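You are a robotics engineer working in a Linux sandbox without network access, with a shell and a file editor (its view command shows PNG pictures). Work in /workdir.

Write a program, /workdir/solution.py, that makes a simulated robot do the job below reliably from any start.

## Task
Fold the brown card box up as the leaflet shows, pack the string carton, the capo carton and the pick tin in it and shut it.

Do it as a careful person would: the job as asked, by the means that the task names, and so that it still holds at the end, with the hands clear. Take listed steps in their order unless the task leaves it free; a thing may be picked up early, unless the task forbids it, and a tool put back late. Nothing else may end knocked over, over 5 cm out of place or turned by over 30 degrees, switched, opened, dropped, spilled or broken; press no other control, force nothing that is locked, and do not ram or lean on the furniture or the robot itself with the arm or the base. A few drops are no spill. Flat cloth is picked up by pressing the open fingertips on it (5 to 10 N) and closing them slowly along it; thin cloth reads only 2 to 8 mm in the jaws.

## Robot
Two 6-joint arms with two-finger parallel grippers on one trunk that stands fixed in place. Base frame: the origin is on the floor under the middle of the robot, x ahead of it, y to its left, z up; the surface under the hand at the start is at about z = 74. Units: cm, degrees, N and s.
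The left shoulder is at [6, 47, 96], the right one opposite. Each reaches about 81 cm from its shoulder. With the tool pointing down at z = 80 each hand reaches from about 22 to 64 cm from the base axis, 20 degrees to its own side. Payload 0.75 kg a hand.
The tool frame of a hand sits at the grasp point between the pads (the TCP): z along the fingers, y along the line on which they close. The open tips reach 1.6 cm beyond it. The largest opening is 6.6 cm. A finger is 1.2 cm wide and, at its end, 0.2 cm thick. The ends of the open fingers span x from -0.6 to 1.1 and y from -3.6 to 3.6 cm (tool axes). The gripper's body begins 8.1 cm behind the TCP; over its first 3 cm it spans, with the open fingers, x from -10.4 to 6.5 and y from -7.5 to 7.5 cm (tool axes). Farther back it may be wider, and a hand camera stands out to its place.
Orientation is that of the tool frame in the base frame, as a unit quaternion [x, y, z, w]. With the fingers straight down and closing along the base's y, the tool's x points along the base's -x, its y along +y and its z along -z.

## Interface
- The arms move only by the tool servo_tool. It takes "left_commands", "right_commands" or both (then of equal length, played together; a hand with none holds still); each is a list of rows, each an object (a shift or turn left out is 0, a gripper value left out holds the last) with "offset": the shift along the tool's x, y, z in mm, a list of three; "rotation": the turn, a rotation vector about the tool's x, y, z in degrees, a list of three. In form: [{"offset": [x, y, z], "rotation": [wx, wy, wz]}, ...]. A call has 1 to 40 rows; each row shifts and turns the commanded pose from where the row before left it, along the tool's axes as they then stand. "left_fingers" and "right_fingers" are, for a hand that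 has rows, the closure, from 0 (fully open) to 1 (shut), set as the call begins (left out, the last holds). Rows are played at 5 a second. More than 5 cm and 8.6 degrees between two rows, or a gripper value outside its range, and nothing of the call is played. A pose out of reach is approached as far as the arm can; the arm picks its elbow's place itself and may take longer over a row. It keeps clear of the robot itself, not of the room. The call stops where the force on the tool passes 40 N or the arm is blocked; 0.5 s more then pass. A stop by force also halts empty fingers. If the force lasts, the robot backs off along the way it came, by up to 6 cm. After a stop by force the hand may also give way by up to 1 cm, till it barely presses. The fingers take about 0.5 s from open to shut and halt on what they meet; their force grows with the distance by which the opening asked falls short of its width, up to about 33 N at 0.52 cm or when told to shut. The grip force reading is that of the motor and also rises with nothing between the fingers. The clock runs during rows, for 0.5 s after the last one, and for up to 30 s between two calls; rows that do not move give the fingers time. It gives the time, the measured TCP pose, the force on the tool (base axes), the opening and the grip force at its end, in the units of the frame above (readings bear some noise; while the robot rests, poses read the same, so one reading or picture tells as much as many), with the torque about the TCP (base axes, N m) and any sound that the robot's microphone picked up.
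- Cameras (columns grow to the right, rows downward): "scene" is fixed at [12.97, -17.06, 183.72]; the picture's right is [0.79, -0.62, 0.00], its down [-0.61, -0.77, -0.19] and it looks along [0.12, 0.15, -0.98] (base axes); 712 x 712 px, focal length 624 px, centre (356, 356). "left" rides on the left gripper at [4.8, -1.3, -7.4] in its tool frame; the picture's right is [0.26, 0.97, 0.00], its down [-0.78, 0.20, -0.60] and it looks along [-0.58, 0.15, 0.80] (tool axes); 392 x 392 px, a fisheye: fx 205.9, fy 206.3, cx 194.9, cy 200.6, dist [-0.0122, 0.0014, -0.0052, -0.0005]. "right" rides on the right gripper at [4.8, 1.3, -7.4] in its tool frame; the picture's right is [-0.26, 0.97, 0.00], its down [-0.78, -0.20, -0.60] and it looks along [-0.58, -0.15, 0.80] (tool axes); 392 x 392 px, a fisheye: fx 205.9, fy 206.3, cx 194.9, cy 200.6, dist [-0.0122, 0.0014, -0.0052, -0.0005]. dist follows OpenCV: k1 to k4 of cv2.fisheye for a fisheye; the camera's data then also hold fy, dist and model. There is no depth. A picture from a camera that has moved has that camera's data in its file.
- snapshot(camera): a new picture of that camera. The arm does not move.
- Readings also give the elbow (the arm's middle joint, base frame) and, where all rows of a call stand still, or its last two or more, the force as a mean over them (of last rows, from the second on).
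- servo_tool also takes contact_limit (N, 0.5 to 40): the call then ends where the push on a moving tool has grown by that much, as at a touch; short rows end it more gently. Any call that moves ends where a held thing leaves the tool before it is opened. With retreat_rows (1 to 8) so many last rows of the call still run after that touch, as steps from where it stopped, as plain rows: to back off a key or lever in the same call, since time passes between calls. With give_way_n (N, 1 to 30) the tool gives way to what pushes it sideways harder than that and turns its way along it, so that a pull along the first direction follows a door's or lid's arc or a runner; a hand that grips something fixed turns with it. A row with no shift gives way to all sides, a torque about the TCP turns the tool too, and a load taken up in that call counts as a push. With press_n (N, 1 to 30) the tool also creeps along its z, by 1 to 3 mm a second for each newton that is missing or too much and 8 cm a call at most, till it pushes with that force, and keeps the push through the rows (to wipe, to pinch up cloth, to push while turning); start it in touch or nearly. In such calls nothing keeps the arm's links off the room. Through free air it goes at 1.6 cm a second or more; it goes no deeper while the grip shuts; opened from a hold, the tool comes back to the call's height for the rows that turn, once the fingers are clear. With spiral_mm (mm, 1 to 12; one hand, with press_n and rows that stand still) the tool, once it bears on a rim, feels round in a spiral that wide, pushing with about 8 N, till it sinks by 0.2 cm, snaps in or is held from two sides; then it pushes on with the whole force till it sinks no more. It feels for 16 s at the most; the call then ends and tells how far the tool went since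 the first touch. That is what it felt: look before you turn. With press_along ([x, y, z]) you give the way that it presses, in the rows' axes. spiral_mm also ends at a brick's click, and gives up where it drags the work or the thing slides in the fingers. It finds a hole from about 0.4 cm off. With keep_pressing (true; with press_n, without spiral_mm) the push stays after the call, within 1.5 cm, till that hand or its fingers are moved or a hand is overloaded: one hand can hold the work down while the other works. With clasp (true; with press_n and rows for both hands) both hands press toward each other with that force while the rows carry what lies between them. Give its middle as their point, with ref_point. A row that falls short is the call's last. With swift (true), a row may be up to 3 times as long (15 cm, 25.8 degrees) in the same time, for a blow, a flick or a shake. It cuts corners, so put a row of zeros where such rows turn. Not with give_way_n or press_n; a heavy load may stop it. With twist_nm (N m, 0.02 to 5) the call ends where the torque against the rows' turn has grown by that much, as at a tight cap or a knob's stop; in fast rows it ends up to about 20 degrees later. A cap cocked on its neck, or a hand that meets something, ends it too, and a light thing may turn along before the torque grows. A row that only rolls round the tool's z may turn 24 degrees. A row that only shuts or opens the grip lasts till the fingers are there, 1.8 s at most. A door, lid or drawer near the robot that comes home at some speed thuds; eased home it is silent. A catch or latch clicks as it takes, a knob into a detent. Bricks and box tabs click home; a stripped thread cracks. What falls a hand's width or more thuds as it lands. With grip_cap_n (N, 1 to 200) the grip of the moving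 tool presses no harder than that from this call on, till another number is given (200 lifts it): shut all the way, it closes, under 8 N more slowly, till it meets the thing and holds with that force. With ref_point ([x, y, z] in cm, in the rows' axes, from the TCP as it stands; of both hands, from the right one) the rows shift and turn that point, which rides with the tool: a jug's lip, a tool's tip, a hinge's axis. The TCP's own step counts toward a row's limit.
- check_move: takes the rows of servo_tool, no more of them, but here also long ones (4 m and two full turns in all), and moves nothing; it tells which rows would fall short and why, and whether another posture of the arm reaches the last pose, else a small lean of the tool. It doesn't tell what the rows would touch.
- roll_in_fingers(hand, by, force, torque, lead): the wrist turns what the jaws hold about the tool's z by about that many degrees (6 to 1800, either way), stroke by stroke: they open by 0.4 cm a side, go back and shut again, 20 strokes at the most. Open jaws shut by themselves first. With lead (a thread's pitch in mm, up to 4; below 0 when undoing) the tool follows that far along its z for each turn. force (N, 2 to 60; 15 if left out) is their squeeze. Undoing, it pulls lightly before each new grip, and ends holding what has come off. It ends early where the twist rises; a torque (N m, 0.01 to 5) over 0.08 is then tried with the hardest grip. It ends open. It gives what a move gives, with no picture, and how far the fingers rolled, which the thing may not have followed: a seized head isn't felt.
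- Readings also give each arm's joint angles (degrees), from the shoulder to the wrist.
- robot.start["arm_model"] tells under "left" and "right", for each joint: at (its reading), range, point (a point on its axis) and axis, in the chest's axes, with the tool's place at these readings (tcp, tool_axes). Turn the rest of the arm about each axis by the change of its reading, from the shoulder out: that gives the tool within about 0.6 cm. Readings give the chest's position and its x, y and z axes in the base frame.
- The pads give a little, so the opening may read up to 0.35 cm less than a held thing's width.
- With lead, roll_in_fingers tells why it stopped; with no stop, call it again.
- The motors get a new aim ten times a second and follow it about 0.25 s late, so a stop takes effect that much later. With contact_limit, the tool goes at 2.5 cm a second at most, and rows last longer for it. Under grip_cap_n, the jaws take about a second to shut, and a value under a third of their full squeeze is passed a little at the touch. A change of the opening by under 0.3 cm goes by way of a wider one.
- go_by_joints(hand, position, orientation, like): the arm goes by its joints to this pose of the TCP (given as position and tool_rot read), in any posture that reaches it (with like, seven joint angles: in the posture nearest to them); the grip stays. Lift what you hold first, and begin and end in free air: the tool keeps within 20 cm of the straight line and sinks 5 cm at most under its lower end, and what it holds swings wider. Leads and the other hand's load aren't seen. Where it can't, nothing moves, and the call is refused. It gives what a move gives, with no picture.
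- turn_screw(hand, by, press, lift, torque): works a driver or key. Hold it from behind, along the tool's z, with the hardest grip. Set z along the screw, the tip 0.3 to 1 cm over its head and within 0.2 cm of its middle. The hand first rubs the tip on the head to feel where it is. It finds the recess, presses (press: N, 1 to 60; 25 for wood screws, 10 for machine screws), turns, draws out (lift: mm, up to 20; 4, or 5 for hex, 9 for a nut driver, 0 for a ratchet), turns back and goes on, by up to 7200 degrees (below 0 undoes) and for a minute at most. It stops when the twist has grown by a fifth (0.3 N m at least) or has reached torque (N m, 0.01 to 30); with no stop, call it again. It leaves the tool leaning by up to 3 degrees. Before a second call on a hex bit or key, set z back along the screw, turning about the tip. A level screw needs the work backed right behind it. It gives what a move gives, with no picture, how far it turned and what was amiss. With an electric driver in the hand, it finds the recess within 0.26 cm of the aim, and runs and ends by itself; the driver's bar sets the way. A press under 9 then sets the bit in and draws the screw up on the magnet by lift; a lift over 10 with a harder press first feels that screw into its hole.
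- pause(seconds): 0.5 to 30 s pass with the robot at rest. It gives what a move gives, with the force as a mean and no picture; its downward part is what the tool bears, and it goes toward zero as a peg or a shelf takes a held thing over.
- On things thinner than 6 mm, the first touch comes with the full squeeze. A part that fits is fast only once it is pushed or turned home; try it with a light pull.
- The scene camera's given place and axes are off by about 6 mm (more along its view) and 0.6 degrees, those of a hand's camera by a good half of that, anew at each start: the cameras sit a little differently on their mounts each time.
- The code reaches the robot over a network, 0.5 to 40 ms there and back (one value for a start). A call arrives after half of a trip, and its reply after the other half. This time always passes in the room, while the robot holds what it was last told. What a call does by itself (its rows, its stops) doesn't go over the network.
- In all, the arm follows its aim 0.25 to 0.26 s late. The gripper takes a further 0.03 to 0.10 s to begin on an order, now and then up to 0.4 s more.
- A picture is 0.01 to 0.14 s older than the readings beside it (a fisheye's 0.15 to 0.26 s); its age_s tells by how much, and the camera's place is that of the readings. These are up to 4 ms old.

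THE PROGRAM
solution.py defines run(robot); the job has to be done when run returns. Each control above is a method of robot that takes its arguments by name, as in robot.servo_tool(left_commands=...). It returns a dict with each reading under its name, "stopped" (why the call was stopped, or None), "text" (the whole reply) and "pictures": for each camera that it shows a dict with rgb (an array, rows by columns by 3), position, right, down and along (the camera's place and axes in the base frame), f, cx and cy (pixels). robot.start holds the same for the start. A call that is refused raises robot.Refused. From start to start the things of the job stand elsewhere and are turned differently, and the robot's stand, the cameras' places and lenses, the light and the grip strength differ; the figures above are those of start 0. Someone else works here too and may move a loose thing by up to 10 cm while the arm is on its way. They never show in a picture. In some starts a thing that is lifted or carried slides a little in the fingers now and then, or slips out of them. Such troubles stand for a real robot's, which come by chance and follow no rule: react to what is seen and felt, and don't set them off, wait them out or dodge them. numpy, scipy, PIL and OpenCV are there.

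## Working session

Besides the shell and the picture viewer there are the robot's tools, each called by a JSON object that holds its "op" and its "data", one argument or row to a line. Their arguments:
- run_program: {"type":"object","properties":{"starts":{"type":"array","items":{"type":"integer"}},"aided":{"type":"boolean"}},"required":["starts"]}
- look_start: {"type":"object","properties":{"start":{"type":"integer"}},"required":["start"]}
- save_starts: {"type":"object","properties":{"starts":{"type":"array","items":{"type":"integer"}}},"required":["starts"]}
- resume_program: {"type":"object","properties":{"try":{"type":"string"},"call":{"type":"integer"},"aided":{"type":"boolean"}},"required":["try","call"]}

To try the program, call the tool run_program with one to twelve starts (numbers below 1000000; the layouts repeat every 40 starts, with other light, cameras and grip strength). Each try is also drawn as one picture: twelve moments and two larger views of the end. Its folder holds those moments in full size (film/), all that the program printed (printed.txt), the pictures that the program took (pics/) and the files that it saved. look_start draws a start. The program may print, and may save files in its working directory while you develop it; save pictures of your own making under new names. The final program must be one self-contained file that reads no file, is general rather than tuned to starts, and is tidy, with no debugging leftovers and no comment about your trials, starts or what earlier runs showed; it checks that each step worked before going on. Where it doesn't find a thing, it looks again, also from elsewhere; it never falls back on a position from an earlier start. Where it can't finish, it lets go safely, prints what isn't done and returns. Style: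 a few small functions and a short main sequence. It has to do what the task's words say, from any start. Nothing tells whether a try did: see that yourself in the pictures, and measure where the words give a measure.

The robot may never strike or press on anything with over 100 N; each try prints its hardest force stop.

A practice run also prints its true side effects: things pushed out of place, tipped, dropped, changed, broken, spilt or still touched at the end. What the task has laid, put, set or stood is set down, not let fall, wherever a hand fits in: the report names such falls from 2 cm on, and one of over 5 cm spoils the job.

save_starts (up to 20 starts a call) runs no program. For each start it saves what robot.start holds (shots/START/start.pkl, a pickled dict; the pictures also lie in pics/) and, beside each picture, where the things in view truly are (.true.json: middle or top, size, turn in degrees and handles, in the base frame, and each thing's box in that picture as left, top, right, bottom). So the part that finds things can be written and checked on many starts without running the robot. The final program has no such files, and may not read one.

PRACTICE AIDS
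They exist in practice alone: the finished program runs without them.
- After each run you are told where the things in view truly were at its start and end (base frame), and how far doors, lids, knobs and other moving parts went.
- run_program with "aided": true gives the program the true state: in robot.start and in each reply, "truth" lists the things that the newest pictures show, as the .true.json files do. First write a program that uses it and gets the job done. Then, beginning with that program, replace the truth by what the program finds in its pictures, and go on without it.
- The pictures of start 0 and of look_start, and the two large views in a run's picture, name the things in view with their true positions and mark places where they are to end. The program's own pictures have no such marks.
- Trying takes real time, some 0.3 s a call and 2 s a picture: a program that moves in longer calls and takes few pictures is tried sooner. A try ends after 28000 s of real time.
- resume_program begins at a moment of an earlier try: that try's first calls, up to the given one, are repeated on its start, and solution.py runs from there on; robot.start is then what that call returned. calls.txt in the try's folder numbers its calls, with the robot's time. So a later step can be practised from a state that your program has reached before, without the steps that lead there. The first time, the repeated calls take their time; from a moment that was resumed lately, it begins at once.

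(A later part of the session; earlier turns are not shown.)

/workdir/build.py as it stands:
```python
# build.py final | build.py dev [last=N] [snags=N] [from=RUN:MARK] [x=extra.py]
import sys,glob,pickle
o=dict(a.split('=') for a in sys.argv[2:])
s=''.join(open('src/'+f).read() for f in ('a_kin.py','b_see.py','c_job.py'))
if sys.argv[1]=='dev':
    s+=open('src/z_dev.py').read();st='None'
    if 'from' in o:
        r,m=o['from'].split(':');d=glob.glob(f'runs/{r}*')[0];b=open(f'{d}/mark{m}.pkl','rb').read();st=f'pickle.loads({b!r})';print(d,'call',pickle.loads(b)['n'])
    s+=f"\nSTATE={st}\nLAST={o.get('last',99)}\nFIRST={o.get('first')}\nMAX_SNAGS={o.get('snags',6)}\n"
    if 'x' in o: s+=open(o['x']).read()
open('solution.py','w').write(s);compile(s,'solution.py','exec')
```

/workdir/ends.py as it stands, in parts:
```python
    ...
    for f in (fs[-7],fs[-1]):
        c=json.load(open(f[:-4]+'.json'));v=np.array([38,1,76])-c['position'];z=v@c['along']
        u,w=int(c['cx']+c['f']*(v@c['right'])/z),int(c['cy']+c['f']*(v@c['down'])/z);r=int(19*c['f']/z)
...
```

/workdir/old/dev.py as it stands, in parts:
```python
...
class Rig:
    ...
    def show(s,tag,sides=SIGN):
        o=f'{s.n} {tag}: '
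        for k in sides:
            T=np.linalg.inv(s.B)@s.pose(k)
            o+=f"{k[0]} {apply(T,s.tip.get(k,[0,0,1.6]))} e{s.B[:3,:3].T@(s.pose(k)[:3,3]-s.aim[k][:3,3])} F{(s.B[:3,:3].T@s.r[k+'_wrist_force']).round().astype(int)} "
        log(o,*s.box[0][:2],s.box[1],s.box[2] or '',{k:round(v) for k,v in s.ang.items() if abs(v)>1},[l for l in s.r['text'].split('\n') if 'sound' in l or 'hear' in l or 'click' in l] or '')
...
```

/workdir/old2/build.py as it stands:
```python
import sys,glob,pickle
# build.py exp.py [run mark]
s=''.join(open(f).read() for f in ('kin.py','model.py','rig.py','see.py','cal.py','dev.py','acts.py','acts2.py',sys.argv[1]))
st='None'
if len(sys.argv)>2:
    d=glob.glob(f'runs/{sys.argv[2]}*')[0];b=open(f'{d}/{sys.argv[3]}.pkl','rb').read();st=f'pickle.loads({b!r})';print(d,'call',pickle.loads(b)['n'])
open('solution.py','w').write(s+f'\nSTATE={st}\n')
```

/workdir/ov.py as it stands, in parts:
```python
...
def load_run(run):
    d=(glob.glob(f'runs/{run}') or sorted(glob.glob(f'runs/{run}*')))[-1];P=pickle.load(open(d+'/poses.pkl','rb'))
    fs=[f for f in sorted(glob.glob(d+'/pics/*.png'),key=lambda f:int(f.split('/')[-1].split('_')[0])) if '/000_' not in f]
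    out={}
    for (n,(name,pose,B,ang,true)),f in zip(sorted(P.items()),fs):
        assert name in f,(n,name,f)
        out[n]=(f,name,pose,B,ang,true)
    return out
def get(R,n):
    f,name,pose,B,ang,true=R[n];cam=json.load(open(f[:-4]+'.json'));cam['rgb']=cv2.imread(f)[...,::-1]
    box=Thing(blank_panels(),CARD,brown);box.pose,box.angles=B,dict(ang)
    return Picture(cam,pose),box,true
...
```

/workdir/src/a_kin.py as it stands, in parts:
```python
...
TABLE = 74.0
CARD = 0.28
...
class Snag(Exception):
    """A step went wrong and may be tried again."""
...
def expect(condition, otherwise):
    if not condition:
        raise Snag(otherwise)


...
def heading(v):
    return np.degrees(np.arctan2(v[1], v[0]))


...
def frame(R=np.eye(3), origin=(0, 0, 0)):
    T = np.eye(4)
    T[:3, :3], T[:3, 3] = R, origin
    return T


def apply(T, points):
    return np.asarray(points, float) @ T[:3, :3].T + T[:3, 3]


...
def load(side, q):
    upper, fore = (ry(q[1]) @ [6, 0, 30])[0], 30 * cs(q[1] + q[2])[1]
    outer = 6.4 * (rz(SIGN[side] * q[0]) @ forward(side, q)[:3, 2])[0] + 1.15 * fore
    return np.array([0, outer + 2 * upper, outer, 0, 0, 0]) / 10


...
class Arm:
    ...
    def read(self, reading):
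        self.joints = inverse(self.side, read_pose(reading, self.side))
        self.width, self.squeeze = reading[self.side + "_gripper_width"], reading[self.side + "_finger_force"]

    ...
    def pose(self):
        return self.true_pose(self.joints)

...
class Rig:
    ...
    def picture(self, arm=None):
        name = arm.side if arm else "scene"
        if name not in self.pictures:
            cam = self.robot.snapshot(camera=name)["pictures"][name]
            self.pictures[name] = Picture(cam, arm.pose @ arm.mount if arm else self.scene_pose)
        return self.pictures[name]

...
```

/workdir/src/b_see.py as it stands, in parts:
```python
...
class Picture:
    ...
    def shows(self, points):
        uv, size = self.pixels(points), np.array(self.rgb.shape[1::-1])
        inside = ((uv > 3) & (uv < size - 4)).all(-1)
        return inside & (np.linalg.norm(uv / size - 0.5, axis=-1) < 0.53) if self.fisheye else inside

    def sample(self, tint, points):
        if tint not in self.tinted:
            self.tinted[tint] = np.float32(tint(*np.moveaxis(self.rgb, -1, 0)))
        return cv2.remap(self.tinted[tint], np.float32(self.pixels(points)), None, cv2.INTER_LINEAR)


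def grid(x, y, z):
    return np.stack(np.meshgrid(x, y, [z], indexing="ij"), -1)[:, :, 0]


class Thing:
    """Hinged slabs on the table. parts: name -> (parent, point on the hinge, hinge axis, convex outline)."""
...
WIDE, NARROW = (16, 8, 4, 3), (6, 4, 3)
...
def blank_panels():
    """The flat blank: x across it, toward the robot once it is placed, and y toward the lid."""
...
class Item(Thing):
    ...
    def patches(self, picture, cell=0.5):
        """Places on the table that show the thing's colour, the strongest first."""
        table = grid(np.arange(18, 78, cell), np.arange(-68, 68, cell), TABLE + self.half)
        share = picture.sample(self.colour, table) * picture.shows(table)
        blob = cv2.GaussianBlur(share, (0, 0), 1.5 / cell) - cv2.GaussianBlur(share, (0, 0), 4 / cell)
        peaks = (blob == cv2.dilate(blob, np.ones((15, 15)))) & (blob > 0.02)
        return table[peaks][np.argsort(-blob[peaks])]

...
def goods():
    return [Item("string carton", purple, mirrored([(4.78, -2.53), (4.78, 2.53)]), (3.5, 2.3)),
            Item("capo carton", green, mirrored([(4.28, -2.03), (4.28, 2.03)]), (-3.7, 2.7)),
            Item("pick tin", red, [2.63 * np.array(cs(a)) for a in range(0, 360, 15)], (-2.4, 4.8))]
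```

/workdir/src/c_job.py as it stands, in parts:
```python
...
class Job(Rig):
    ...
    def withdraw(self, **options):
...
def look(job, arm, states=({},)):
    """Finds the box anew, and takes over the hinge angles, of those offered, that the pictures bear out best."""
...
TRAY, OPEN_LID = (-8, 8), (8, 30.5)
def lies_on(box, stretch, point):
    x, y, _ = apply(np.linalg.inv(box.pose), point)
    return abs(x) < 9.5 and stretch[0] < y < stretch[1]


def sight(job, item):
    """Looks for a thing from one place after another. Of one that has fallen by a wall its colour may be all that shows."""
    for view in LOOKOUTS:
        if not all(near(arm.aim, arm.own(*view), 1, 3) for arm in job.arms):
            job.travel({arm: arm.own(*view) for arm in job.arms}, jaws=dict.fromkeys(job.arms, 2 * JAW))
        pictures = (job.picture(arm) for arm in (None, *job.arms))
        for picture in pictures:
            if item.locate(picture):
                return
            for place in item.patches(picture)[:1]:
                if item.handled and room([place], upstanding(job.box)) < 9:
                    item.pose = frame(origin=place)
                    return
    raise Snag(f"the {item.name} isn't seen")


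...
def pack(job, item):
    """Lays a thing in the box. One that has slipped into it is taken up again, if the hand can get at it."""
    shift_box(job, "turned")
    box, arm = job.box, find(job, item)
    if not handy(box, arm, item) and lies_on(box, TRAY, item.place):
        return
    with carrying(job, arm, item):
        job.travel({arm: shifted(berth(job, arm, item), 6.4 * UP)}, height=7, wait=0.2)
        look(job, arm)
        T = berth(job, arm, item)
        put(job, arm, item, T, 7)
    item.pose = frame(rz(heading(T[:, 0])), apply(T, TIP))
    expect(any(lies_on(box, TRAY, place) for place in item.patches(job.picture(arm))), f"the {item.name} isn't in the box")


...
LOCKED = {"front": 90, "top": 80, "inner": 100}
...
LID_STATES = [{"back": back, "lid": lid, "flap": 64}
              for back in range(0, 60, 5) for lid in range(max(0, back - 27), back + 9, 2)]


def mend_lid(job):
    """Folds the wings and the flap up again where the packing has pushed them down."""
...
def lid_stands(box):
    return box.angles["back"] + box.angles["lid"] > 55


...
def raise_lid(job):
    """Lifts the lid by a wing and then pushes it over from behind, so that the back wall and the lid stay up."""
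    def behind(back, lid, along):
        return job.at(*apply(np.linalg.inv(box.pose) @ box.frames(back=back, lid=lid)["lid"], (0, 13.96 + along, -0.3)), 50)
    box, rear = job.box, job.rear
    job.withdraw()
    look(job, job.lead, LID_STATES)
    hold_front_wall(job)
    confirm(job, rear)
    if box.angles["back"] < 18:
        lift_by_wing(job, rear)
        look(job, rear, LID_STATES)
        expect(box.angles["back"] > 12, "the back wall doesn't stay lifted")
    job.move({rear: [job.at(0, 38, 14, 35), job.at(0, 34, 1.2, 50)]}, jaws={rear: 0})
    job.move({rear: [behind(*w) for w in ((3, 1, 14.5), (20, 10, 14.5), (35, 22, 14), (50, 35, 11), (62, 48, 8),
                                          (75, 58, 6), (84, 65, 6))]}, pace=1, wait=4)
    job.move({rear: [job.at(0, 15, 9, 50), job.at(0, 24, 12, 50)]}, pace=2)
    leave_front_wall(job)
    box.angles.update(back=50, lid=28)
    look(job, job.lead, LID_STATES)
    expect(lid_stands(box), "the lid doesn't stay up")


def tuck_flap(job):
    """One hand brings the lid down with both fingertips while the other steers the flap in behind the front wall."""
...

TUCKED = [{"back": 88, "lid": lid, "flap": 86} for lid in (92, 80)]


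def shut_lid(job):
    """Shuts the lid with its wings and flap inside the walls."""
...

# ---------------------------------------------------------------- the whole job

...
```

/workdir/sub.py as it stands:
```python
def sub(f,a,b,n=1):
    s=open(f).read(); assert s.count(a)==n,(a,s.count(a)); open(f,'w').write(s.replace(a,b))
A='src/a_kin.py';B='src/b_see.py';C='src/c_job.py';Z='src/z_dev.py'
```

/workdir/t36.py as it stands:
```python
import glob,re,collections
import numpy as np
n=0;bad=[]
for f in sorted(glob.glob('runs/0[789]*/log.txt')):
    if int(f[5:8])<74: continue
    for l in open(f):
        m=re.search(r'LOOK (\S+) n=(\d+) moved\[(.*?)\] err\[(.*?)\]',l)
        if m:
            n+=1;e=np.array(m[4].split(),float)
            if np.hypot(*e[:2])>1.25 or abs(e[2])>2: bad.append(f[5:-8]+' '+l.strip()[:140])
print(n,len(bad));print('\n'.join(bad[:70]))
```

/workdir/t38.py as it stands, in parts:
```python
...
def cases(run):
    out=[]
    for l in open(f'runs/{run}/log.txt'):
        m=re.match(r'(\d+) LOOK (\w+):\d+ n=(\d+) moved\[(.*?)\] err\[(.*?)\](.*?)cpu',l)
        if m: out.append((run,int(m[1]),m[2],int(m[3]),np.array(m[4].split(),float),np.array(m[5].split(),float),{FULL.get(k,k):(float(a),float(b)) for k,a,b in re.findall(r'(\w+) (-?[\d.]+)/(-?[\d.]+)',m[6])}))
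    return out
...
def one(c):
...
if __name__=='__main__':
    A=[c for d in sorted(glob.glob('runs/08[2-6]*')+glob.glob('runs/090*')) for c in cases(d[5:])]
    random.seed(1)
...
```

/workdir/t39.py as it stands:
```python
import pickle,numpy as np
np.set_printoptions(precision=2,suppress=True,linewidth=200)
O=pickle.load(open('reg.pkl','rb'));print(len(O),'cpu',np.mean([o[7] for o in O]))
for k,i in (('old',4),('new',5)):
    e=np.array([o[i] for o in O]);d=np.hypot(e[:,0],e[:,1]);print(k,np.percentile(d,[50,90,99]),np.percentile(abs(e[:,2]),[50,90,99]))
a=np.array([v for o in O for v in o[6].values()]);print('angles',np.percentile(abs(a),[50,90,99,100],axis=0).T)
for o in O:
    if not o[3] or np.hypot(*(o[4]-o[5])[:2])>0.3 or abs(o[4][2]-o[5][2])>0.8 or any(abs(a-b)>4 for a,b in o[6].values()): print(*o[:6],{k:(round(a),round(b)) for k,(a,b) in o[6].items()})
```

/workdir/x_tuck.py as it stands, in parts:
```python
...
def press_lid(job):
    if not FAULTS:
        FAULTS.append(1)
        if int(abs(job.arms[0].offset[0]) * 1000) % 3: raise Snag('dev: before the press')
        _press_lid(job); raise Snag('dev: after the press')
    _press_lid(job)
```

```bash
cd /workdir; for d in runs/08* runs/09*; do echo -n "${d#runs/}:$(ls $d/pics/*.png 2>/dev/null | wc -l) "; done; echo; df -h . | tail -1
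```

```text
080_start38:0 081_start25:0 082_start1:0 082_start13:0 082_start17:0 082_start22:0 082_start25:0 082_start34:0 082_start5:0 082_start9:0 083_start25:0 084_start0:0 084_start10:0 084_start11:0 084_start12:0 084_start16:0 084_start3:0 084_start6:0 084_start7:0 085_start11:0 085_start12:0 085_start16:0 085_start20:0 085_start3:0 085_start6:0 086_start11:137 086_start14:124 086_start16:148 086_start25:126 086_start3:121 086_start7:130 087_start101:152 087_start106:154 087_start108:163 087_start110:162 087_start111:154 087_start113:168 087_start82:161 087_start84:157 087_start95:155 087_start98:154 088_start105:55 088_start107:59 088_start112:55 088_start115:56 088_start116:60 088_start117:54 088_start83:53 088_start91:62 088_start94:58 088_start96:57 089_start123:169 089_start131:152 089_start134:154 089_start136:193 089_start145:167 090_start13:169 090_start136:162 090_start21:173 090_start25:173 090_start82:176 
/dev/vda        252G  3.6G   78G   5% /
```

```bash
cd /workdir; mkdir -p keep; cp -r runs/086_* runs/090_* keep/; sed -i "s#glob.glob('runs/08\[2-6\]\*')#glob.glob('runs/086*')#" t38.py; export OMP_NUM_THREADS=1 OPENBLAS_NUM_THREADS=1; time timeout 570 python3 t38.py 0.2 p | awk '{print $1,$2}' | uniq -c | head -30; python3 t39.py
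```

```text
      1 188 
188 cpu 1.8237399968404249
old [0.28 0.66 3.41] [0.4  0.76 1.2 ]
new [0.27 0.61 0.75] [0.39 0.76 1.2 ]
angles [[ 1.25  5.68 49.97 55.1 ]
 [ 1.31  5.79 12.31 12.34]]
086_start16 265 prise True [ 0.17  0.02 -0.25] [ 0.17  0.02 -0.25] {'inner': (3, 8)}
086_start16 329 shift_box True [ 0.24 -0.   -0.44] [ 0.32  0.29 -0.79] {}
090_start25 325 shift_box True [ 0.3  -0.63 -0.92] [ 0.13 -1.27 -0.59] {}
090_start82 288 look_at_front True [ 0.1  -0.12  0.16] [ 0.1  -0.12  0.19] {'front': (-1, 0), 'top': (-1, -12), 'inner': (4, 12)}
090_start82 463 shift_box True [ 0.4  -3.39  0.46] [ 0.01 -0.17  0.37] {}
090_start82 481 shift_box True [ 0.27 -2.39  0.49] [ 0.01 -0.22  0.38] {}
090_start82 499 shift_box True [ 0.08 -0.93  0.44] [ 0.01 -0.24  0.4 ] {}
090_start82 525 shift_box True [ 0.41 -3.42  0.49] [ 0.   -0.21  0.4 ] {}
090_start82 542 shift_box True [ 0.07 -0.92  0.48] [ 0.   -0.24  0.43] {}
090_start82 564 shift_box True [ 0.08 -0.94  0.45] [ 0.03 -0.22  0.35] {}
090_start82 596 shift_box True [ 0.16 -1.56  0.48] [ 0.01 -0.28  0.44] {}
090_start82 662 shut_lid True [ 0.91 -3.29 -0.45] [-0.01 -0.3  -0.49] {'back': (32, -8), 'lid': (55, 9), 'flap': (18, -4)}
090_start82 673 shut_lid True [ 0.34 -3.26 -0.35] [-0.01 -0.24 -0.46] {'back': (31, -9), 'lid': (53, 11), 'flap': (18, -4)}
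real	3m18.159s
user	5m51.314s
sys	0m1.183s
```

```bash
cd /workdir; cat > t40.py <<'E'
from t38 import *
import ov
def two(c):
    out=[]
    f=ov.fit_thing
    for fixed in (0,1):
        def g(t,p,h=(),r=WIDE):
            if fixed: t.angles={**t.angles,**LOCKED}
            return f(t,p,[k for k in h if not(fixed and k in LOCKED)],r)
        ov.fit_thing=g
        out.append(one(c))
    ov.fit_thing=f
    return out
if __name__=='__main__':
    A=[c for d in sorted(glob.glob('runs/086*')+glob.glob('runs/090*')) for c in cases(d[5:])]
    random.seed(1)
    A=[c for c in A if c[1]>345 and (c[2]=='tuck_flap' or c[2] in('shift_box','slide_box','pack') and random.random()<float(sys.argv[1]))]
    print(len(A),flush=True)
    with Pool(2) as P: O=P.map(two,A,2)
    for run in sorted({o[0][0] for o in O}):
        e=np.array([[o[0][4],o[0][5],o[1][5]] for o in O if o[0][0]==run]);print(run,len(e),'mean y',e[:,:,1].mean(0),'sd y',e[:,:,1].std(0),'sd x',e[:,:,0].std(0))
    for o in O:
        if o[0][2]=='tuck_flap': print(*o[0][:3],o[0][4],o[0][5],o[1][5])
E
export OMP_NUM_THREADS=1 OPENBLAS_NUM_THREADS=1; time timeout 570 python3 t40.py 0.6 p
```

```text
86
086_start11 4 mean y [0.47 0.51 0.59] sd y [0.03 0.04 0.03] sd x [0.02 0.04 0.04]
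086_start14 3 mean y [0.33 0.33 0.32] sd y [0.03 0.02 0.03] sd x [0.03 0.04 0.03]
086_start16 5 mean y [0.03 0.02 0.08] sd y [0.02 0.03 0.07] sd x [0.06 0.08 0.07]
086_start25 5 mean y [-0.4  -0.4  -0.45] sd y [0.02 0.02 0.02] sd x [0.05 0.04 0.04]
086_start3 3 mean y [-0.03 -0.03 -0.04] sd y [0.03 0.03 0.02] sd x [0.01 0.01 0.01]
086_start7 6 mean y [-0.4  -0.4  -0.36] sd y [0.02 0.02 0.03] sd x [0.04 0.04 0.04]
090_start13 9 mean y [0.07 0.07 0.06] sd y [0.03 0.03 0.07] sd x [0.06 0.05 0.05]
090_start136 10 mean y [-0.02 -0.12 -0.03] sd y [0.09 0.29 0.18] sd x [0.01 0.03 0.03]
090_start21 13 mean y [-0.16 -0.17 -0.16] sd y [0.04 0.05 0.04] sd x [0.03 0.06 0.05]
090_start25 10 mean y [-0.57 -0.57 -0.58] sd y [0.1  0.1  0.05] sd x [0.04 0.04 0.04]
090_start82 18 mean y [-0.7  -0.22 -0.12] sd y [0.88 0.06 0.05] sd x [0.11 0.04 0.05]
090_start13 598 tuck_flap [-0.4   0.08 -0.35] [-0.4   0.07 -0.36] [-0.39  0.08 -0.39]
090_start13 605 tuck_flap [-0.44  0.08 -0.22] [-0.43  0.09 -0.28] [-0.45  0.09 -0.28]
090_start136 548 tuck_flap [ 0.18  0.12 -0.27] [ 0.18  0.2  -0.16] [ 0.18  0.08 -0.3 ]
090_start136 556 tuck_flap [ 0.16  0.15 -0.04] [ 0.23 -0.95 -0.24] [ 0.19 -0.57 -0.09]
090_start21 654 tuck_flap [ 0.43 -0.13  0.06] [ 0.43 -0.13  0.17] [ 0.43 -0.14  0.22]
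090_start21 662 tuck_flap [ 0.46 -0.25 -0.11] [ 0.46 -0.25 -0.08] [ 0.46 -0.24 -0.09]
090_start25 665 tuck_flap [ 0.32 -0.8  -0.54] [ 0.32 -0.8  -0.56] [ 0.33 -0.61 -0.37]
090_start25 672 tuck_flap [ 0.27 -0.63 -0.72] [ 0.25 -0.63 -0.8 ] [ 0.26 -0.63 -0.72]
090_start82 635 tuck_flap [-0.05 -0.08 -0.42] [-0.06 -0.19 -0.38] [-0.06 -0.11 -0.38]
090_start82 643 tuck_flap [ 0.05 -0.01  0.02] [ 0.04 -0.01 -0.04] [ 0.05 -0.02  0.01]
real	1m39.688s
user	3m10.501s
sys	0m0.677s
```

```bash
cd /workdir; cat > t41.py <<'E'
from t38 import *
def blobs(item,picture,box,cell=0.5):
    table = grid(np.arange(18, 78, cell), np.arange(-68, 68, cell), TABLE + item.half)
    share = picture.sample(item.colour, table) * picture.shows(table)
    blob = cv2.GaussianBlur(share, (0, 0), 1.5 / cell) - cv2.GaussianBlur(share, (0, 0), 4 / cell)
    l=apply(np.linalg.inv(box.pose),table);return blob[(abs(l[...,0])<9.5)&(abs(l[...,1])<8)].max()
for d in sorted(glob.glob('runs/090*')):
    R=load_run(d[5:])
    for c in cases(d[5:]):
        if c[2]=='shut_lid':
            n=c[1];p0,box,true=get(R,n-1);p1=get(R,n)[0]
            print(c[0],n,c[6]['back'][1],c[6]['lid'][1],np.array([blobs(i,p,box) for p in (p0,p1) for i in goods()]),[int(any(lies_on(box,TRAY,q) for q in i.patches(p))) for p in (p0,p1) for i in goods()])
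for d in sorted(glob.glob('runs/08[79]*')):
    fs=sorted(glob.glob(d+'/pics/*.png'),key=lambda f:int(f.split('/')[-1].split('_')[0]))[-3:-1];ps=[]
    for f in fs:
        cam=json.load(open(f[:-4]+'.json'));cam['rgb']=cv2.imread(f)[...,::-1]
        ps.append(Picture(cam,frame(np.array([cam['right'],cam['down'],cam['along']]).T,cam['position'])))
    box=Thing(blank_panels(),CARD,brown)
    print(d,[f[-9:-4] for f in fs],np.array([blobs(i,p,box) for p in ps for i in goods()]))
E
python3 t41.py
```

```text
090_start13 595 43.5 24.7 [0.43 0.24 0.   0.43 0.43 0.04] [1, 1, 0, 1, 1, 1]
090_start13 625 86.8 82.8 [0. 0. 0. 0. 0. 0.] [0, 0, 0, 0, 0, 0]
090_start13 636 87.7 93.9 [0. 0. 0. 0. 0. 0.] [0, 0, 0, 0, 0, 0]
090_start136 545 43.3 24.3 [0.34 0.3  0.15 0.4  0.36 0.06] [1, 1, 1, 1, 1, 1]
090_start136 576 89.2 86.0 [0. 0. 0. 0. 0. 0.] [0, 0, 0, 0, 0, 0]
090_start136 587 87.7 93.3 [0. 0. 0. 0. 0. 0.] [0, 0, 0, 0, 0, 0]
090_start21 651 43.4 24.2 [0.   0.   0.   0.26 0.28 0.05] [0, 0, 0, 1, 1, 1]
090_start21 684 88.2 91.3 [0. 0. 0. 0. 0. 0.] [0, 0, 0, 0, 0, 0]
090_start21 695 87.8 94.0 [0. 0. 0. 0. 0. 0.] [0, 0, 0, 0, 0, 0]
090_start25 662 44.1 26.7 [0.48 0.28 0.25 0.51 0.31 0.27] [1, 1, 1, 1, 1, 1]
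090_start25 698 87.7 92.7 [0. 0. 0. 0. 0. 0.] [0, 0, 0, 0, 0, 0]
090_start25 709 87.8 94.2 [0. 0. 0. 0. 0. 0.] [0, 0, 0, 0, 0, 0]
090_start82 632 43.2 23.9 [0.33 0.27 0.14 0.33 0.32 0.09] [1, 1, 1, 1, 1, 1]
090_start82 662 49.7 43.8 [0.31 0.24 0.15 0.37 0.34 0.1 ] [1, 1, 1, 1, 1, 1]
090_start82 673 49.7 43.8 [0.31 0.24 0.14 0.39 0.34 0.12] [1, 1, 1, 1, 1, 1]
runs/087_start101 ['_left', 'scene'] [0. 0. 0. 0. 0. 0.]
runs/087_start106 ['_left', 'scene'] [0.   0.   0.08 0.   0.   0.  ]
runs/087_start108 ['_left', 'scene'] [0. 0. 0. 0. 0. 0.]
runs/087_start110 ['_left', 'scene'] [0.37 0.   0.04 0.   0.   0.  ]
runs/087_start111 ['_left', 'scene'] [0.23 0.01 0.04 0.   0.   0.  ]
runs/087_start113 ['_left', 'scene'] [0.04 0.   0.   0.   0.   0.  ]
runs/087_start82 ['_left', 'scene'] [0.   0.   0.05 0.   0.   0.  ]
runs/087_start84 ['_left', 'scene'] [0.16 0.   0.   0.   0.   0.  ]
runs/087_start95 ['_left', 'scene'] [0.23 0.   0.   0.   0.   0.  ]
runs/087_start98 ['_left', 'scene'] [0.24 0.   0.   0.   0.   0.  ]
runs/089_start123 ['_left', 'scene'] [0. 0. 0. 0. 0. 0.]
runs/089_start131 ['_left', 'scene'] [0.04 0.   0.   0.   0.   0.  ]
runs/089_start134 ['right', 'scene'] [0.19 0.05 0.   0.   0.   0.  ]
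runs/089_start136 ['_left', 'scene'] [0. 0. 0. 0. 0. 0.]
runs/089_start145 ['right', 'scene'] [0. 0. 0. 0. 0. 0.]
```

```bash
cd /workdir; ls runs/087_start110/pics | sort -n | tail -6; sed -i 's/\[-3:-1\];ps=\[\]/;fs=[[f for f in fs if "scene" in f][-1],[f for f in fs if "scene" not in f][-1]];ps=[]/' t41.py; python3 t41.py | tail -15
```

```text
668_left.json
668_left.png
687_scene.json
687_scene.png
688_left.json
688_left.png
runs/087_start101 ['scene', '_left'] [0. 0. 0. 0. 0. 0.]
runs/087_start106 ['scene', '_left'] [0. 0. 0. 0. 0. 0.]
runs/087_start108 ['scene', '_left'] [0. 0. 0. 0. 0. 0.]
runs/087_start110 ['scene', '_left'] [0. 0. 0. 0. 0. 0.]
runs/087_start111 ['scene', '_left'] [0. 0. 0. 0. 0. 0.]
runs/087_start113 ['scene', '_left'] [0. 0. 0. 0. 0. 0.]
runs/087_start82 ['scene', '_left'] [0. 0. 0. 0. 0. 0.]
runs/087_start84 ['scene', '_left'] [0. 0. 0. 0. 0. 0.]
runs/087_start95 ['scene', '_left'] [0. 0. 0. 0. 0. 0.]
runs/087_start98 ['scene', '_left'] [0. 0. 0. 0. 0. 0.]
runs/089_start123 ['scene', '_left'] [0. 0. 0. 0. 0. 0.]
runs/089_start131 ['scene', '_left'] [0. 0. 0. 0. 0. 0.]
runs/089_start134 ['scene', 'right'] [0. 0. 0. 0. 0. 0.]
runs/089_start136 ['scene', 'right'] [0. 0. 0. 0. 0. 0.]
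runs/089_start145 ['scene', 'right'] [0. 0. 0. 0. 0. 0.]
```

```bash
cd /workdir; cat > e.py <<'E'
from sub import *
sub(C,'''def sight(job, item):''','''def shows_in_tray(job, item, arm):
    return any(lies_on(job.box, TRAY, place) for place in item.patches(job.picture(arm)))


def sight(job, item):''')
sub(C,'''expect(any(lies_on(box, TRAY, place) for place in item.patches(job.picture(arm))), f"the''','''expect(shows_in_tray(job, item, arm), f"the''')
sub(C,'''back + 9, 2)]
''','''back + 9, 2)]
STANDING = {"back": 50, "lid": 28, "flap": 64}
TUCKED = [{"back": 88, "lid": lid, "flap": 86} for lid in (92, 80)]
''')
sub(C,'box.angles.update(back=50, lid=28)','box.angles.update(STANDING)')
s=open(C).read()
a=s.index('TUCKED = [{"back": 88, "lid": lid, "flap": 86} for lid in (92, 80)]\n\n\ndef shut_lid');b=s.index('# ---------------------------------------------------------------- the whole job')
s=s[:a]+'''def look_at_lid(job):
    """Measures how far the lid is down. An upright lid has much the outline of a shut one, but it lets the goods show."""
    box = job.box
    covered = not any(shows_in_tray(job, item, arm) for item in job.goods for arm in (None, job.lead))
    if covered or box.angles["back"] > 75:
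        box.angles.update(TUCKED[0] if covered else STANDING)
    look(job, job.lead, (TUCKED if covered else []) + LID_STATES)


def shut_lid(job):
    """Shuts the lid with its wings and flap inside the walls."""
    box = job.box
    job.withdraw()
    look_at_lid(job)
    if not lid_stands(box):
        raise_lid(job)
    if box.angles["back"] < 75:
        tuck_flap(job)
    press_lid(job)
    job.withdraw(wait=3)
    look_at_lid(job)
    expect(box.angles["back"] + box.angles["lid"] > 174, "the lid doesn't stay shut")


'''+s[b:]
open(C,'w').write(s)
E
python3 e.py; cat x_tuck.py; python3 build.py dev x=x_tuck.py; grep -n "def picture" -A16 src/a_kin.py
```

```text
_press_lid = press_lid
FAULTS = []
def press_lid(job):
    if not FAULTS:
        FAULTS.append(1)
        if int(abs(job.arms[0].offset[0]) * 1000) % 3: raise Snag('dev: before the press')
        _press_lid(job); raise Snag('dev: after the press')
    _press_lid(job)
247:    def picture(self, arm=None):
248-        name = arm.side if arm else "scene"
249-        if name not in self.pictures:
250-            cam = self.robot.snapshot(camera=name)["pictures"][name]
251-            self.pictures[name] = Picture(cam, arm.pose @ arm.mount if arm else self.scene_pose)
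252-        return self.pictures[name]
253-
254-    def play(self, rows, **options):
255-        fell_short = False
256-        for i in range(0, max(map(len, rows.values())), 40):
257-            reading = self.robot.servo_tool(**{arm.side + "_commands": r[i:i + 40] for arm, r in rows.items()}, **options)
258-            self.take(reading)
259-            if reading["stopped"]:
260-                self.resume(rows)
261-                raise (Slip if "left the tool" in reading["stopped"] else Snag)(reading["stopped"])
262-            fell_short = fell_short or "out of reach" in reading["text"]
263-        if fell_short:
```

{"op": "run_program", "data": {
  "starts": [82,2,14],
  "aided": true
}}

```text
start 82: the program ran to its end; ended at 1272 s after 622 calls; force stops 0; side effects: none; picture: runs/091_start82/film.png
truly, at the start (base frame, cm): brown card box middle [43.7, -1.6, 74.1], turned -170.0 degrees; string carton middle [66.7, -38.9, 74.8], turned 163.0 degrees; brown card box inside top [43.8, -1.7, 74.3], turned -170.0 degrees; capo carton middle [38.4, -46.3, 74.8], turned -89.0 degrees; pick tin middle [47.9, 29.0, 74.8], turned 5.0 degrees; brown card box right lid wing middle [36.7, -25.7, 74.1], turned to 0.0 degrees (shut 90.0, open 0.0); brown card box right front ear middle [29.6, 7.3, 74.1], turned to -0.0 degrees (shut 90.0, open 0.0); brown card box lid flap middle [49.6, -33.5, 74.1], turned to 0.0 degrees (shut 90.0, open 0.0); brown card box front wall middle [41.7, 9.6, 74.1], turned to -0.0 degrees (shut 90.0, open 0.0); brown card box wall top middle [41.2, 12.5, 74.1], turned to -0.0 degrees (shut 90.0, open 0.0); brown card box inner wall middle [40.6, 15.4, 74.1], turned to -0.0 degrees (shut 90.0, open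 0.0); brown card box lid middle [47.7, -23.3, 74.1], turned to 0.0 degrees (shut 90.0, open 0.0); brown card box right side middle [31.6, -3.8, 74.1], turned to 0.0 degrees (shut 90.0, open 0.0); brown card box right back ear middle [33.6, -14.9, 74.1], turned to 0.0 degrees (shut 90.0, open 0.0); brown card box left front ear middle [53.8, 11.7, 74.1], turned to -0.0 degrees (shut 90.0, open 0.0); brown card box back wall middle [45.8, -12.7, 74.1], turned to -0.0 degrees (shut 90.0, open 0.0)
truly, at the end (base frame, cm): brown card box middle [38.2, 1.7, 74.1], turned -174.0 degrees; brown card box inside top [38.3, 1.5, 74.3], turned -174.0 degrees; brown card box wall top middle [37.3, 10.0, 79.5], turned to 80.5 degrees (shut 90.0, open 0.0); brown card box front wall middle [37.3, 10.3, 76.8], turned to 89.5 degrees (shut 90.0, open 0.0); brown card box inner wall middle [37.4, 9.6, 77.0], turned to 98.6 degrees (shut 90.0, open 0.0); brown card box right back ear middle [32.5, -7.4, 76.8], turned to 89.6 degrees (shut 90.0, open 0.0); brown card box back wall middle [39.2, -7.0, 76.8], turned to 87.7 degrees (shut 90.0, open 0.0); brown card box lid middle [38.3, 1.0, 79.2], turned to 94.2 degrees (shut 90.0, open 0.0); brown card box right side middle [28.6, 0.6, 76.8], turned to 89.7 degrees (shut 90.0, open 0.0); brown card box right lid wing middle [29.2, 0.2, 77.1], turned to 90.4 degrees (shut 90.0, open 0.0); brown card box left side middle [47.9, 2.7, 76.8], turned to 89.7 degrees (shut 90.0, open 0.0)
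truly, parts that move: brown card box right lid wing turns from 90 (shut) to 0 (open) degrees: 0 at the start, 0 to 165.2 on the way, 90.4 at the end; brown card box right front ear turns from 90 (shut) to 0 (open) degrees: -0 at the start, -44.4 to 151.5 on the way, 89.6 at the end; brown card box lid flap turns from 90 (shut) to 0 (open) degrees: 0 at the start, 0 to 120.1 on the way, 85.6 at the end; brown card box front wall turns from 90 (shut) to 0 (open) degrees: -0 at the start, -0.5 to 91.3 on the way, 89.5 at the end; brown card box wall top turns from 90 (shut) to 0 (open) degrees: -0 at the start, -0.8 to 82.8 on the way, 80.5 at the end; brown card box inner wall turns from 90 (shut) to 0 (open) degrees: -0 at the start, -0 to 126.1 on the way, 98.6 at the end; brown card box lid turns from 90 (shut) to 0 (open) degrees: 0 at the start, -0.9 to 94.6 on the way, 94.2 at the end; brown card box right side turns from 90 (shut) to 0 (open) degrees: 0 at the start, 0 to 150.9 on the way, 89.7 at the end

start 2: the program ran to its end; ended at 1222 s after 606 calls; force stops 0; side effects: none; picture: runs/091_start2/film.png
truly, at the start (base frame, cm): brown card box middle [43.7, -1.6, 74.1], turned -170.0 degrees; string carton middle [66.7, -38.9, 74.8], turned 163.0 degrees; brown card box inside top [43.8, -1.7, 74.3], turned -170.0 degrees; capo carton middle [38.4, -46.3, 74.8], turned -89.0 degrees; pick tin middle [47.9, 29.0, 74.8], turned 5.0 degrees; brown card box right lid wing middle [36.7, -25.7, 74.1], turned to 0.0 degrees (shut 90.0, open 0.0); brown card box lid flap middle [49.6, -33.5, 74.1], turned to 0.0 degrees (shut 90.0, open 0.0); brown card box lid middle [47.7, -23.3, 74.1], turned to 0.0 degrees (shut 90.0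, open 0.0); brown card box right front ear middle [29.6, 7.3, 74.1], turned to -0.0 degrees (shut 90.0, open 0.0); brown card box front wall middle [41.7, 9.6, 74.1], turned to -0.0 degrees (shut 90.0, open 0.0); brown card box wall top middle [41.2, 12.5, 74.1], turned to -0.0 degrees (shut 90.0, open 0.0); brown card box inner wall middle [40.6, 15.4, 74.1], turned to -0.0 degrees (shut 90.0, open 0.0); brown card box right back ear middle [33.6, -14.9, 74.1], turned to 0.0 degrees (shut 90.0, open 0.0); brown card box right side middle [31.6, -3.8, 74.1], turned to 0.0 degrees (shut 90.0, open 0.0); brown card box back wall middle [45.8, -12.7, 74.1], turned to -0.0 degrees (shut 90.0, open 0.0); brown card box left lid wing middle [58.8, -21.7, 74.1], turned to 0.0 degrees (shut 90.0, open 0.0)
truly, at the end (base frame, cm): brown card box middle [38.4, 2.9, 74.1], turned -173.0 degrees; brown card box inside top [38.4, 2.7, 74.3], turned -173.0 degrees; brown card box wall top middle [37.3, 11.2, 79.5], turned to 78.8 degrees (shut 90.0, open 0.0); brown card box front wall middle [37.3, 11.5, 76.8], turned to 89.6 degrees (shut 90.0, open 0.0); brown card box inner wall middle [37.4, 10.8, 77.0], turned to 100.3 degrees (shut 90.0, open 0.0); brown card box lid flap middle [37.4, 10.3, 76.8], turned to 85.9 degrees (shut 90.0, open 0.0); brown card box right back ear middle [32.8, -6.2, 76.8], turned to 89.6 degrees (shut 90.0, open 0.0); brown card box back wall middle [39.5, -5.8, 76.8], turned to 87.7 degrees (shut 90.0, open 0.0); brown card box lid middle [38.5, 2.2, 79.2], turned to 93.9 degrees (shut 90.0, open 0.0); brown card box right side middle [28.8, 1.7, 76.8], turned to 89.7 degrees (shut 90.0, open 0.0); brown card box right lid wing middle [29.3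, 1.3, 77.1], turned to 89.8 degrees (shut 90.0, open 0.0); brown card box left side middle [48.0, 4.1, 76.8], turned to 89.7 degrees (shut 90.0, open 0.0)
truly, parts that move: brown card box right lid wing turns from 90 (shut) to 0 (open) degrees: 0 at the start, 0 to 160.6 on the way, 89.8 at the end; brown card box lid flap turns from 90 (shut) to 0 (open) degrees: 0 at the start, 0 to 125.7 on the way, 85.9 at the end; brown card box lid turns from 90 (shut) to 0 (open) degrees: 0 at the start, -0.7 to 94.1 on the way, 93.9 at the end; brown card box right front ear turns from 90 (shut) to 0 (open) degrees: -0 at the start, -46.5 to 151.7 on the way, 89.6 at the end; brown card box front wall turns from 90 (shut) to 0 (open) degrees: -0 at the start, -0.6 to 90.8 on the way, 89.6 at the end; brown card box wall top turns from 90 (shut) to 0 (open) degrees: -0 at the start, -0.3 to 81.3 on the way, 78.8 at the end; brown card box inner wall turns from 90 (shut) to 0 (open) degrees: -0 at the start, -0.4 to 125.4 on the way, 100.3 at the end; brown card box right back ear turns from 90 (shut) to 0 (open) degrees: 0 at the start, -46.4 to 155.5 on the way, 89.6 at the end

start 14: the program ran to its end; ended at 1256 s after 616 calls; force stops 0; side effects: none; picture: runs/091_start14/film.png
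truly, at the start (base frame, cm): brown card box middle [35.9, -5.9, 74.1], turned -12.0 degrees; string carton middle [45.7, -42.0, 74.8], turned -5.0 degrees; brown card box inside top [35.9, -5.7, 74.3], turned -12.0 degrees; capo carton middle [44.6, -32.0, 74.8], turned 171.0 degrees; pick tin middle [24.2, 37.5, 74.8], turned 167.0 degrees; brown card box back wall middle [38.3, 5.2, 74.1], turned to -0.0 degrees (shut 90.0, open 0.0); brown card box left back ear middle [26.2, 7.7, 74.1], turned to 0.0 degrees (shut 90.0, open 0.0); brown card box right front ear middle [45.6, -19.4, 74.1], turned to -0.0 degrees (shut 90.0, open 0.0); brown card box left side middle [23.9, -3.3, 74.1], turned to 0.0 degrees (shut 90.0, open 0.0); brown card box lid middle [40.5, 15.8, 74.1], turned to 0.0 degrees (shut 90.0, open 0.0); brown card box inner wall middle [32.3, -22.7, 74.1], turned to -0.0 degrees (shut 90.0, open 0.0); brown card box right back ear middle [50.3, 2.6, 74.1], turned to 0.0 degrees (shut 90.0, open 0.0); brown card box wall top middle [32.9, -19.9, 74.1], turned to -0.0 degrees (shut 90.0, open 0.0); brown card box right side middle [48.0, -8.4, 74.1], turned to 0.0 degrees (shut 90.0, open 0.0); brown card box left lid wing middle [29.5, 18.5, 74.1], turned to 0.0 degrees (shut 90.0, open 0.0); brown card box front wall middle [33.6, -16.9, 74.1], turned to -0.0 degrees (shut 90.0, open 0.0)
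truly, at the end (base frame, cm): brown card box middle [37.9, -1.8, 74.1], turned -7.0 degrees; string carton middle [34.1, -3.2, 75.1], turned -97.0 degrees; brown card box inside top [38.0, -1.6, 74.3], turned -7.0 degrees; capo carton middle [41.1, -4.2, 75.1], turned 82.0 degrees; pick tin middle [41.0, 3.1, 75.1], turned 70.0 degrees; brown card box wall top middle [36.9, -10.1, 79.5], turned to 79.6 degrees (shut 90.0, open 0.0); brown card box front wall middle [36.8, -10.4, 76.8], turned to 89.6 degrees (shut 90.0, open 0.0); brown card box left front ear middle [30.2, -9.2, 76.8], turned to 89.6 degrees (shut 90.0, open 0.0); brown card box inner wall middle [36.9, -9.7, 77.0], turned to 99.5 degrees (shut 90.0, open 0.0); brown card box left back ear middle [32.3, 7.3, 76.8], turned to 89.9 degrees (shut 90.0, open 0.0); brown card box lid flap middle [37.0, -9.2, 76.8], turned to 86.0 degrees (shut 90.0, open 0.0); brown card box back wall middle [39.1, 6.9, 76.8], turned to 87.7 degrees (shut 90.0, open 0.0); brown card box lid middle [38.0, -1.1, 79.2], turned to 93.8 degrees (shut 90.0, open 0.0); brown card box right back ear middle [45.7, 5.6, 76.8], turned to 89.6 degrees (shut 90.0, open 0.0); brown card box left lid wing middle [28.9, -0.2, 77.2], turned to 90.1 degrees (shut 90.0, open 0.0); brown card box left side middle [28.3, -0.5, 76.8], turned to 89.6 degrees (shut 90.0, open 0.0)
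truly, parts that move: brown card box back wall turns from 90 (shut) to 0 (open) degrees: -0 at the start, -1.7 to 90.6 on the way, 87.7 at the end; brown card box left back ear turns from 90 (shut) to 0 (open) degrees: 0 at the start, -50.3 to 154.6 on the way, 89.9 at the end; brown card box right front ear turns from 90 (shut) to 0 (open) degrees: -0 at the start, -25.2 to 152.5 on the way, 89.6 at the end; brown card box left side turns from 90 (shut) to 0 (open) degrees: 0 at the start, 0 to 152.5 on the way, 89.6 at the end; brown card box lid turns from 90 (shut) to 0 (open) degrees: 0 at the start, -0.9 to 93.8 on the way, 93.8 at the end; brown card box inner wall turns from 90 (shut) to 0 (open) degrees: -0 at the start, -0.1 to 125.9 on the way, 99.5 at the end; brown card box right back ear turns from 90 (shut) to 0 (open) degrees: 0 at the start, -25.1 to 154.3 on the way, 89.6 at the end; brown card box wall top turns from 90 (shut) to 0 (open) degrees: -0 at the start, -0.7 to 82 on the way, 79.6 at the end
```

```bash
cd /workdir; for r in runs/091_*; do echo $r; grep "SNAG\|UNFIN\|LOOK look_at_lid\|DONE 1[5]" $r/brief.txt | cut -c1-200; done; sed -i 's/<74/<91/; s/0\[789\]/09/' t36.py; python3 t36.py; python3 build.py final; python3 -m pyflakes solution.py 2>&1 | head; wc solution.py; cp -r src old2/src_092
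```

```text
runs/091_start14
  SNAG 60 Snag("the string carton isn't in the hand") ['make_room:1070', 'set_aside:1057', '__enter__:141']
571 LOOK look_at_lid:1506 n=329 moved[ 0. -0. -0.] err[0.06 0.33 0.19] back 44.8/43.5 lid 21.8/24.7 flap 64.0/62.7 cpu3.1 
  SNAG 592 Snag('dev: before the press') ['shut_lid:1518', 'press_lid:1697']
604 LOOK look_at_lid:1506 n=367 moved[ 0.17 -0.45 -0.13] err[ 0.05  0.27 -0.09] back 87.4/88.6 lid 92.0/90.4 flap 86.0/89.4 cpu3.3 
615 LOOK look_at_lid:1506 n=421 moved[-0.06 -0.02 -0.11] err[ 0.09  0.35 -0.2 ] back 86.8/87.7 lid 90.3/93.8 flap 86.0/86.0 cpu3.1 
DONE 15 shut_lid call 615 t1253 real1066
runs/091_start2
562 LOOK look_at_lid:1506 n=527 moved[ 0.   -0.01 -0.01] err[ 0.04 -0.06 -0.31] back 40.4/43.0 lid 25.6/22.7 flap 64.0/63.9 cpu2.9 
  SNAG 582 Snag('dev: before the press') ['shut_lid:1518', 'press_lid:1697']
594 LOOK look_at_lid:1506 n=497 moved[0.31 0.89 0.43] err[ 0.14 -0.02  0.38] back 86.2/87.5 lid 92.1/91.5 flap 86.0/88.1 cpu3.8 
605 LOOK look_at_lid:1506 n=499 moved[-0.04  0.01  0.  ] err[ 0.11 -0.02  0.39] back 86.2/87.7 lid 91.3/93.9 flap 86.0/85.9 cpu3.3 
DONE 15 shut_lid call 605 t1218 real1044
runs/091_start82
570 LOOK look_at_lid:1506 n=484 moved[-0.    0.   -0.01] err[ 0.07 -0.32 -0.39] back 44.7/43.4 lid 22.4/23.8 flap 64.0/63.8 cpu3.7 
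  SNAG 599 Snag('dev: after the press') ['shut_lid:1518', 'press_lid:1698']
610 LOOK look_at_lid:1506 n=448 moved[ 0.89 -0.25  0.22] err[ 0.78 -0.79  0.36] back 93.6/87.7 lid 87.1/93.1 flap 86.0/86.7 cpu4.3 
621 LOOK look_at_lid:1506 n=512 moved[ 0.05  0.04 -0.15] err[ 0.83 -0.75  0.21] back 92.7/87.7 lid 88.8/94.2 flap 68.3/85.6 cpu4.0 
DONE 15 shut_lid call 621 t1268 real1078
196 0

python3.13: No module named pyflakes
 1566  8430 66298 solution.py
```

```bash
cd /workdir; cat > x_tuck2.py <<'E'
_confirm = confirm
FAULTS = []
def confirm(job, arm, states=({},)):
    _confirm(job, arm, states)
    if not FAULTS and job.box.angles['back'] == 90:
        FAULTS.append(1); raise Snag('dev: lid down, flap not tucked')
E
python3 build.py dev x=x_tuck2.py
cat > t42.py <<'E'
from ov import *
R=load_run('090_start82')
class J: pass
p0,box,true=get(R,661);p1=get(R,662)[0];j=J();j.box=box;j.lead=1;j.goods=goods();j.picture=lambda arm=None:p1 if arm else p0
look_at_lid(j);print(box.pose[:2,3],heading(box.pose[:,0]),[round(box.angles[k]) for k in('back','lid','flap')],'true 37.7 2.2 187 [50, 44, 68]')
E
python3 t42.py
```

```text
[37.68  1.89] -173.4564545690002 [42, 53, 64] true 37.7 2.2 187 [50, 44, 68]
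```

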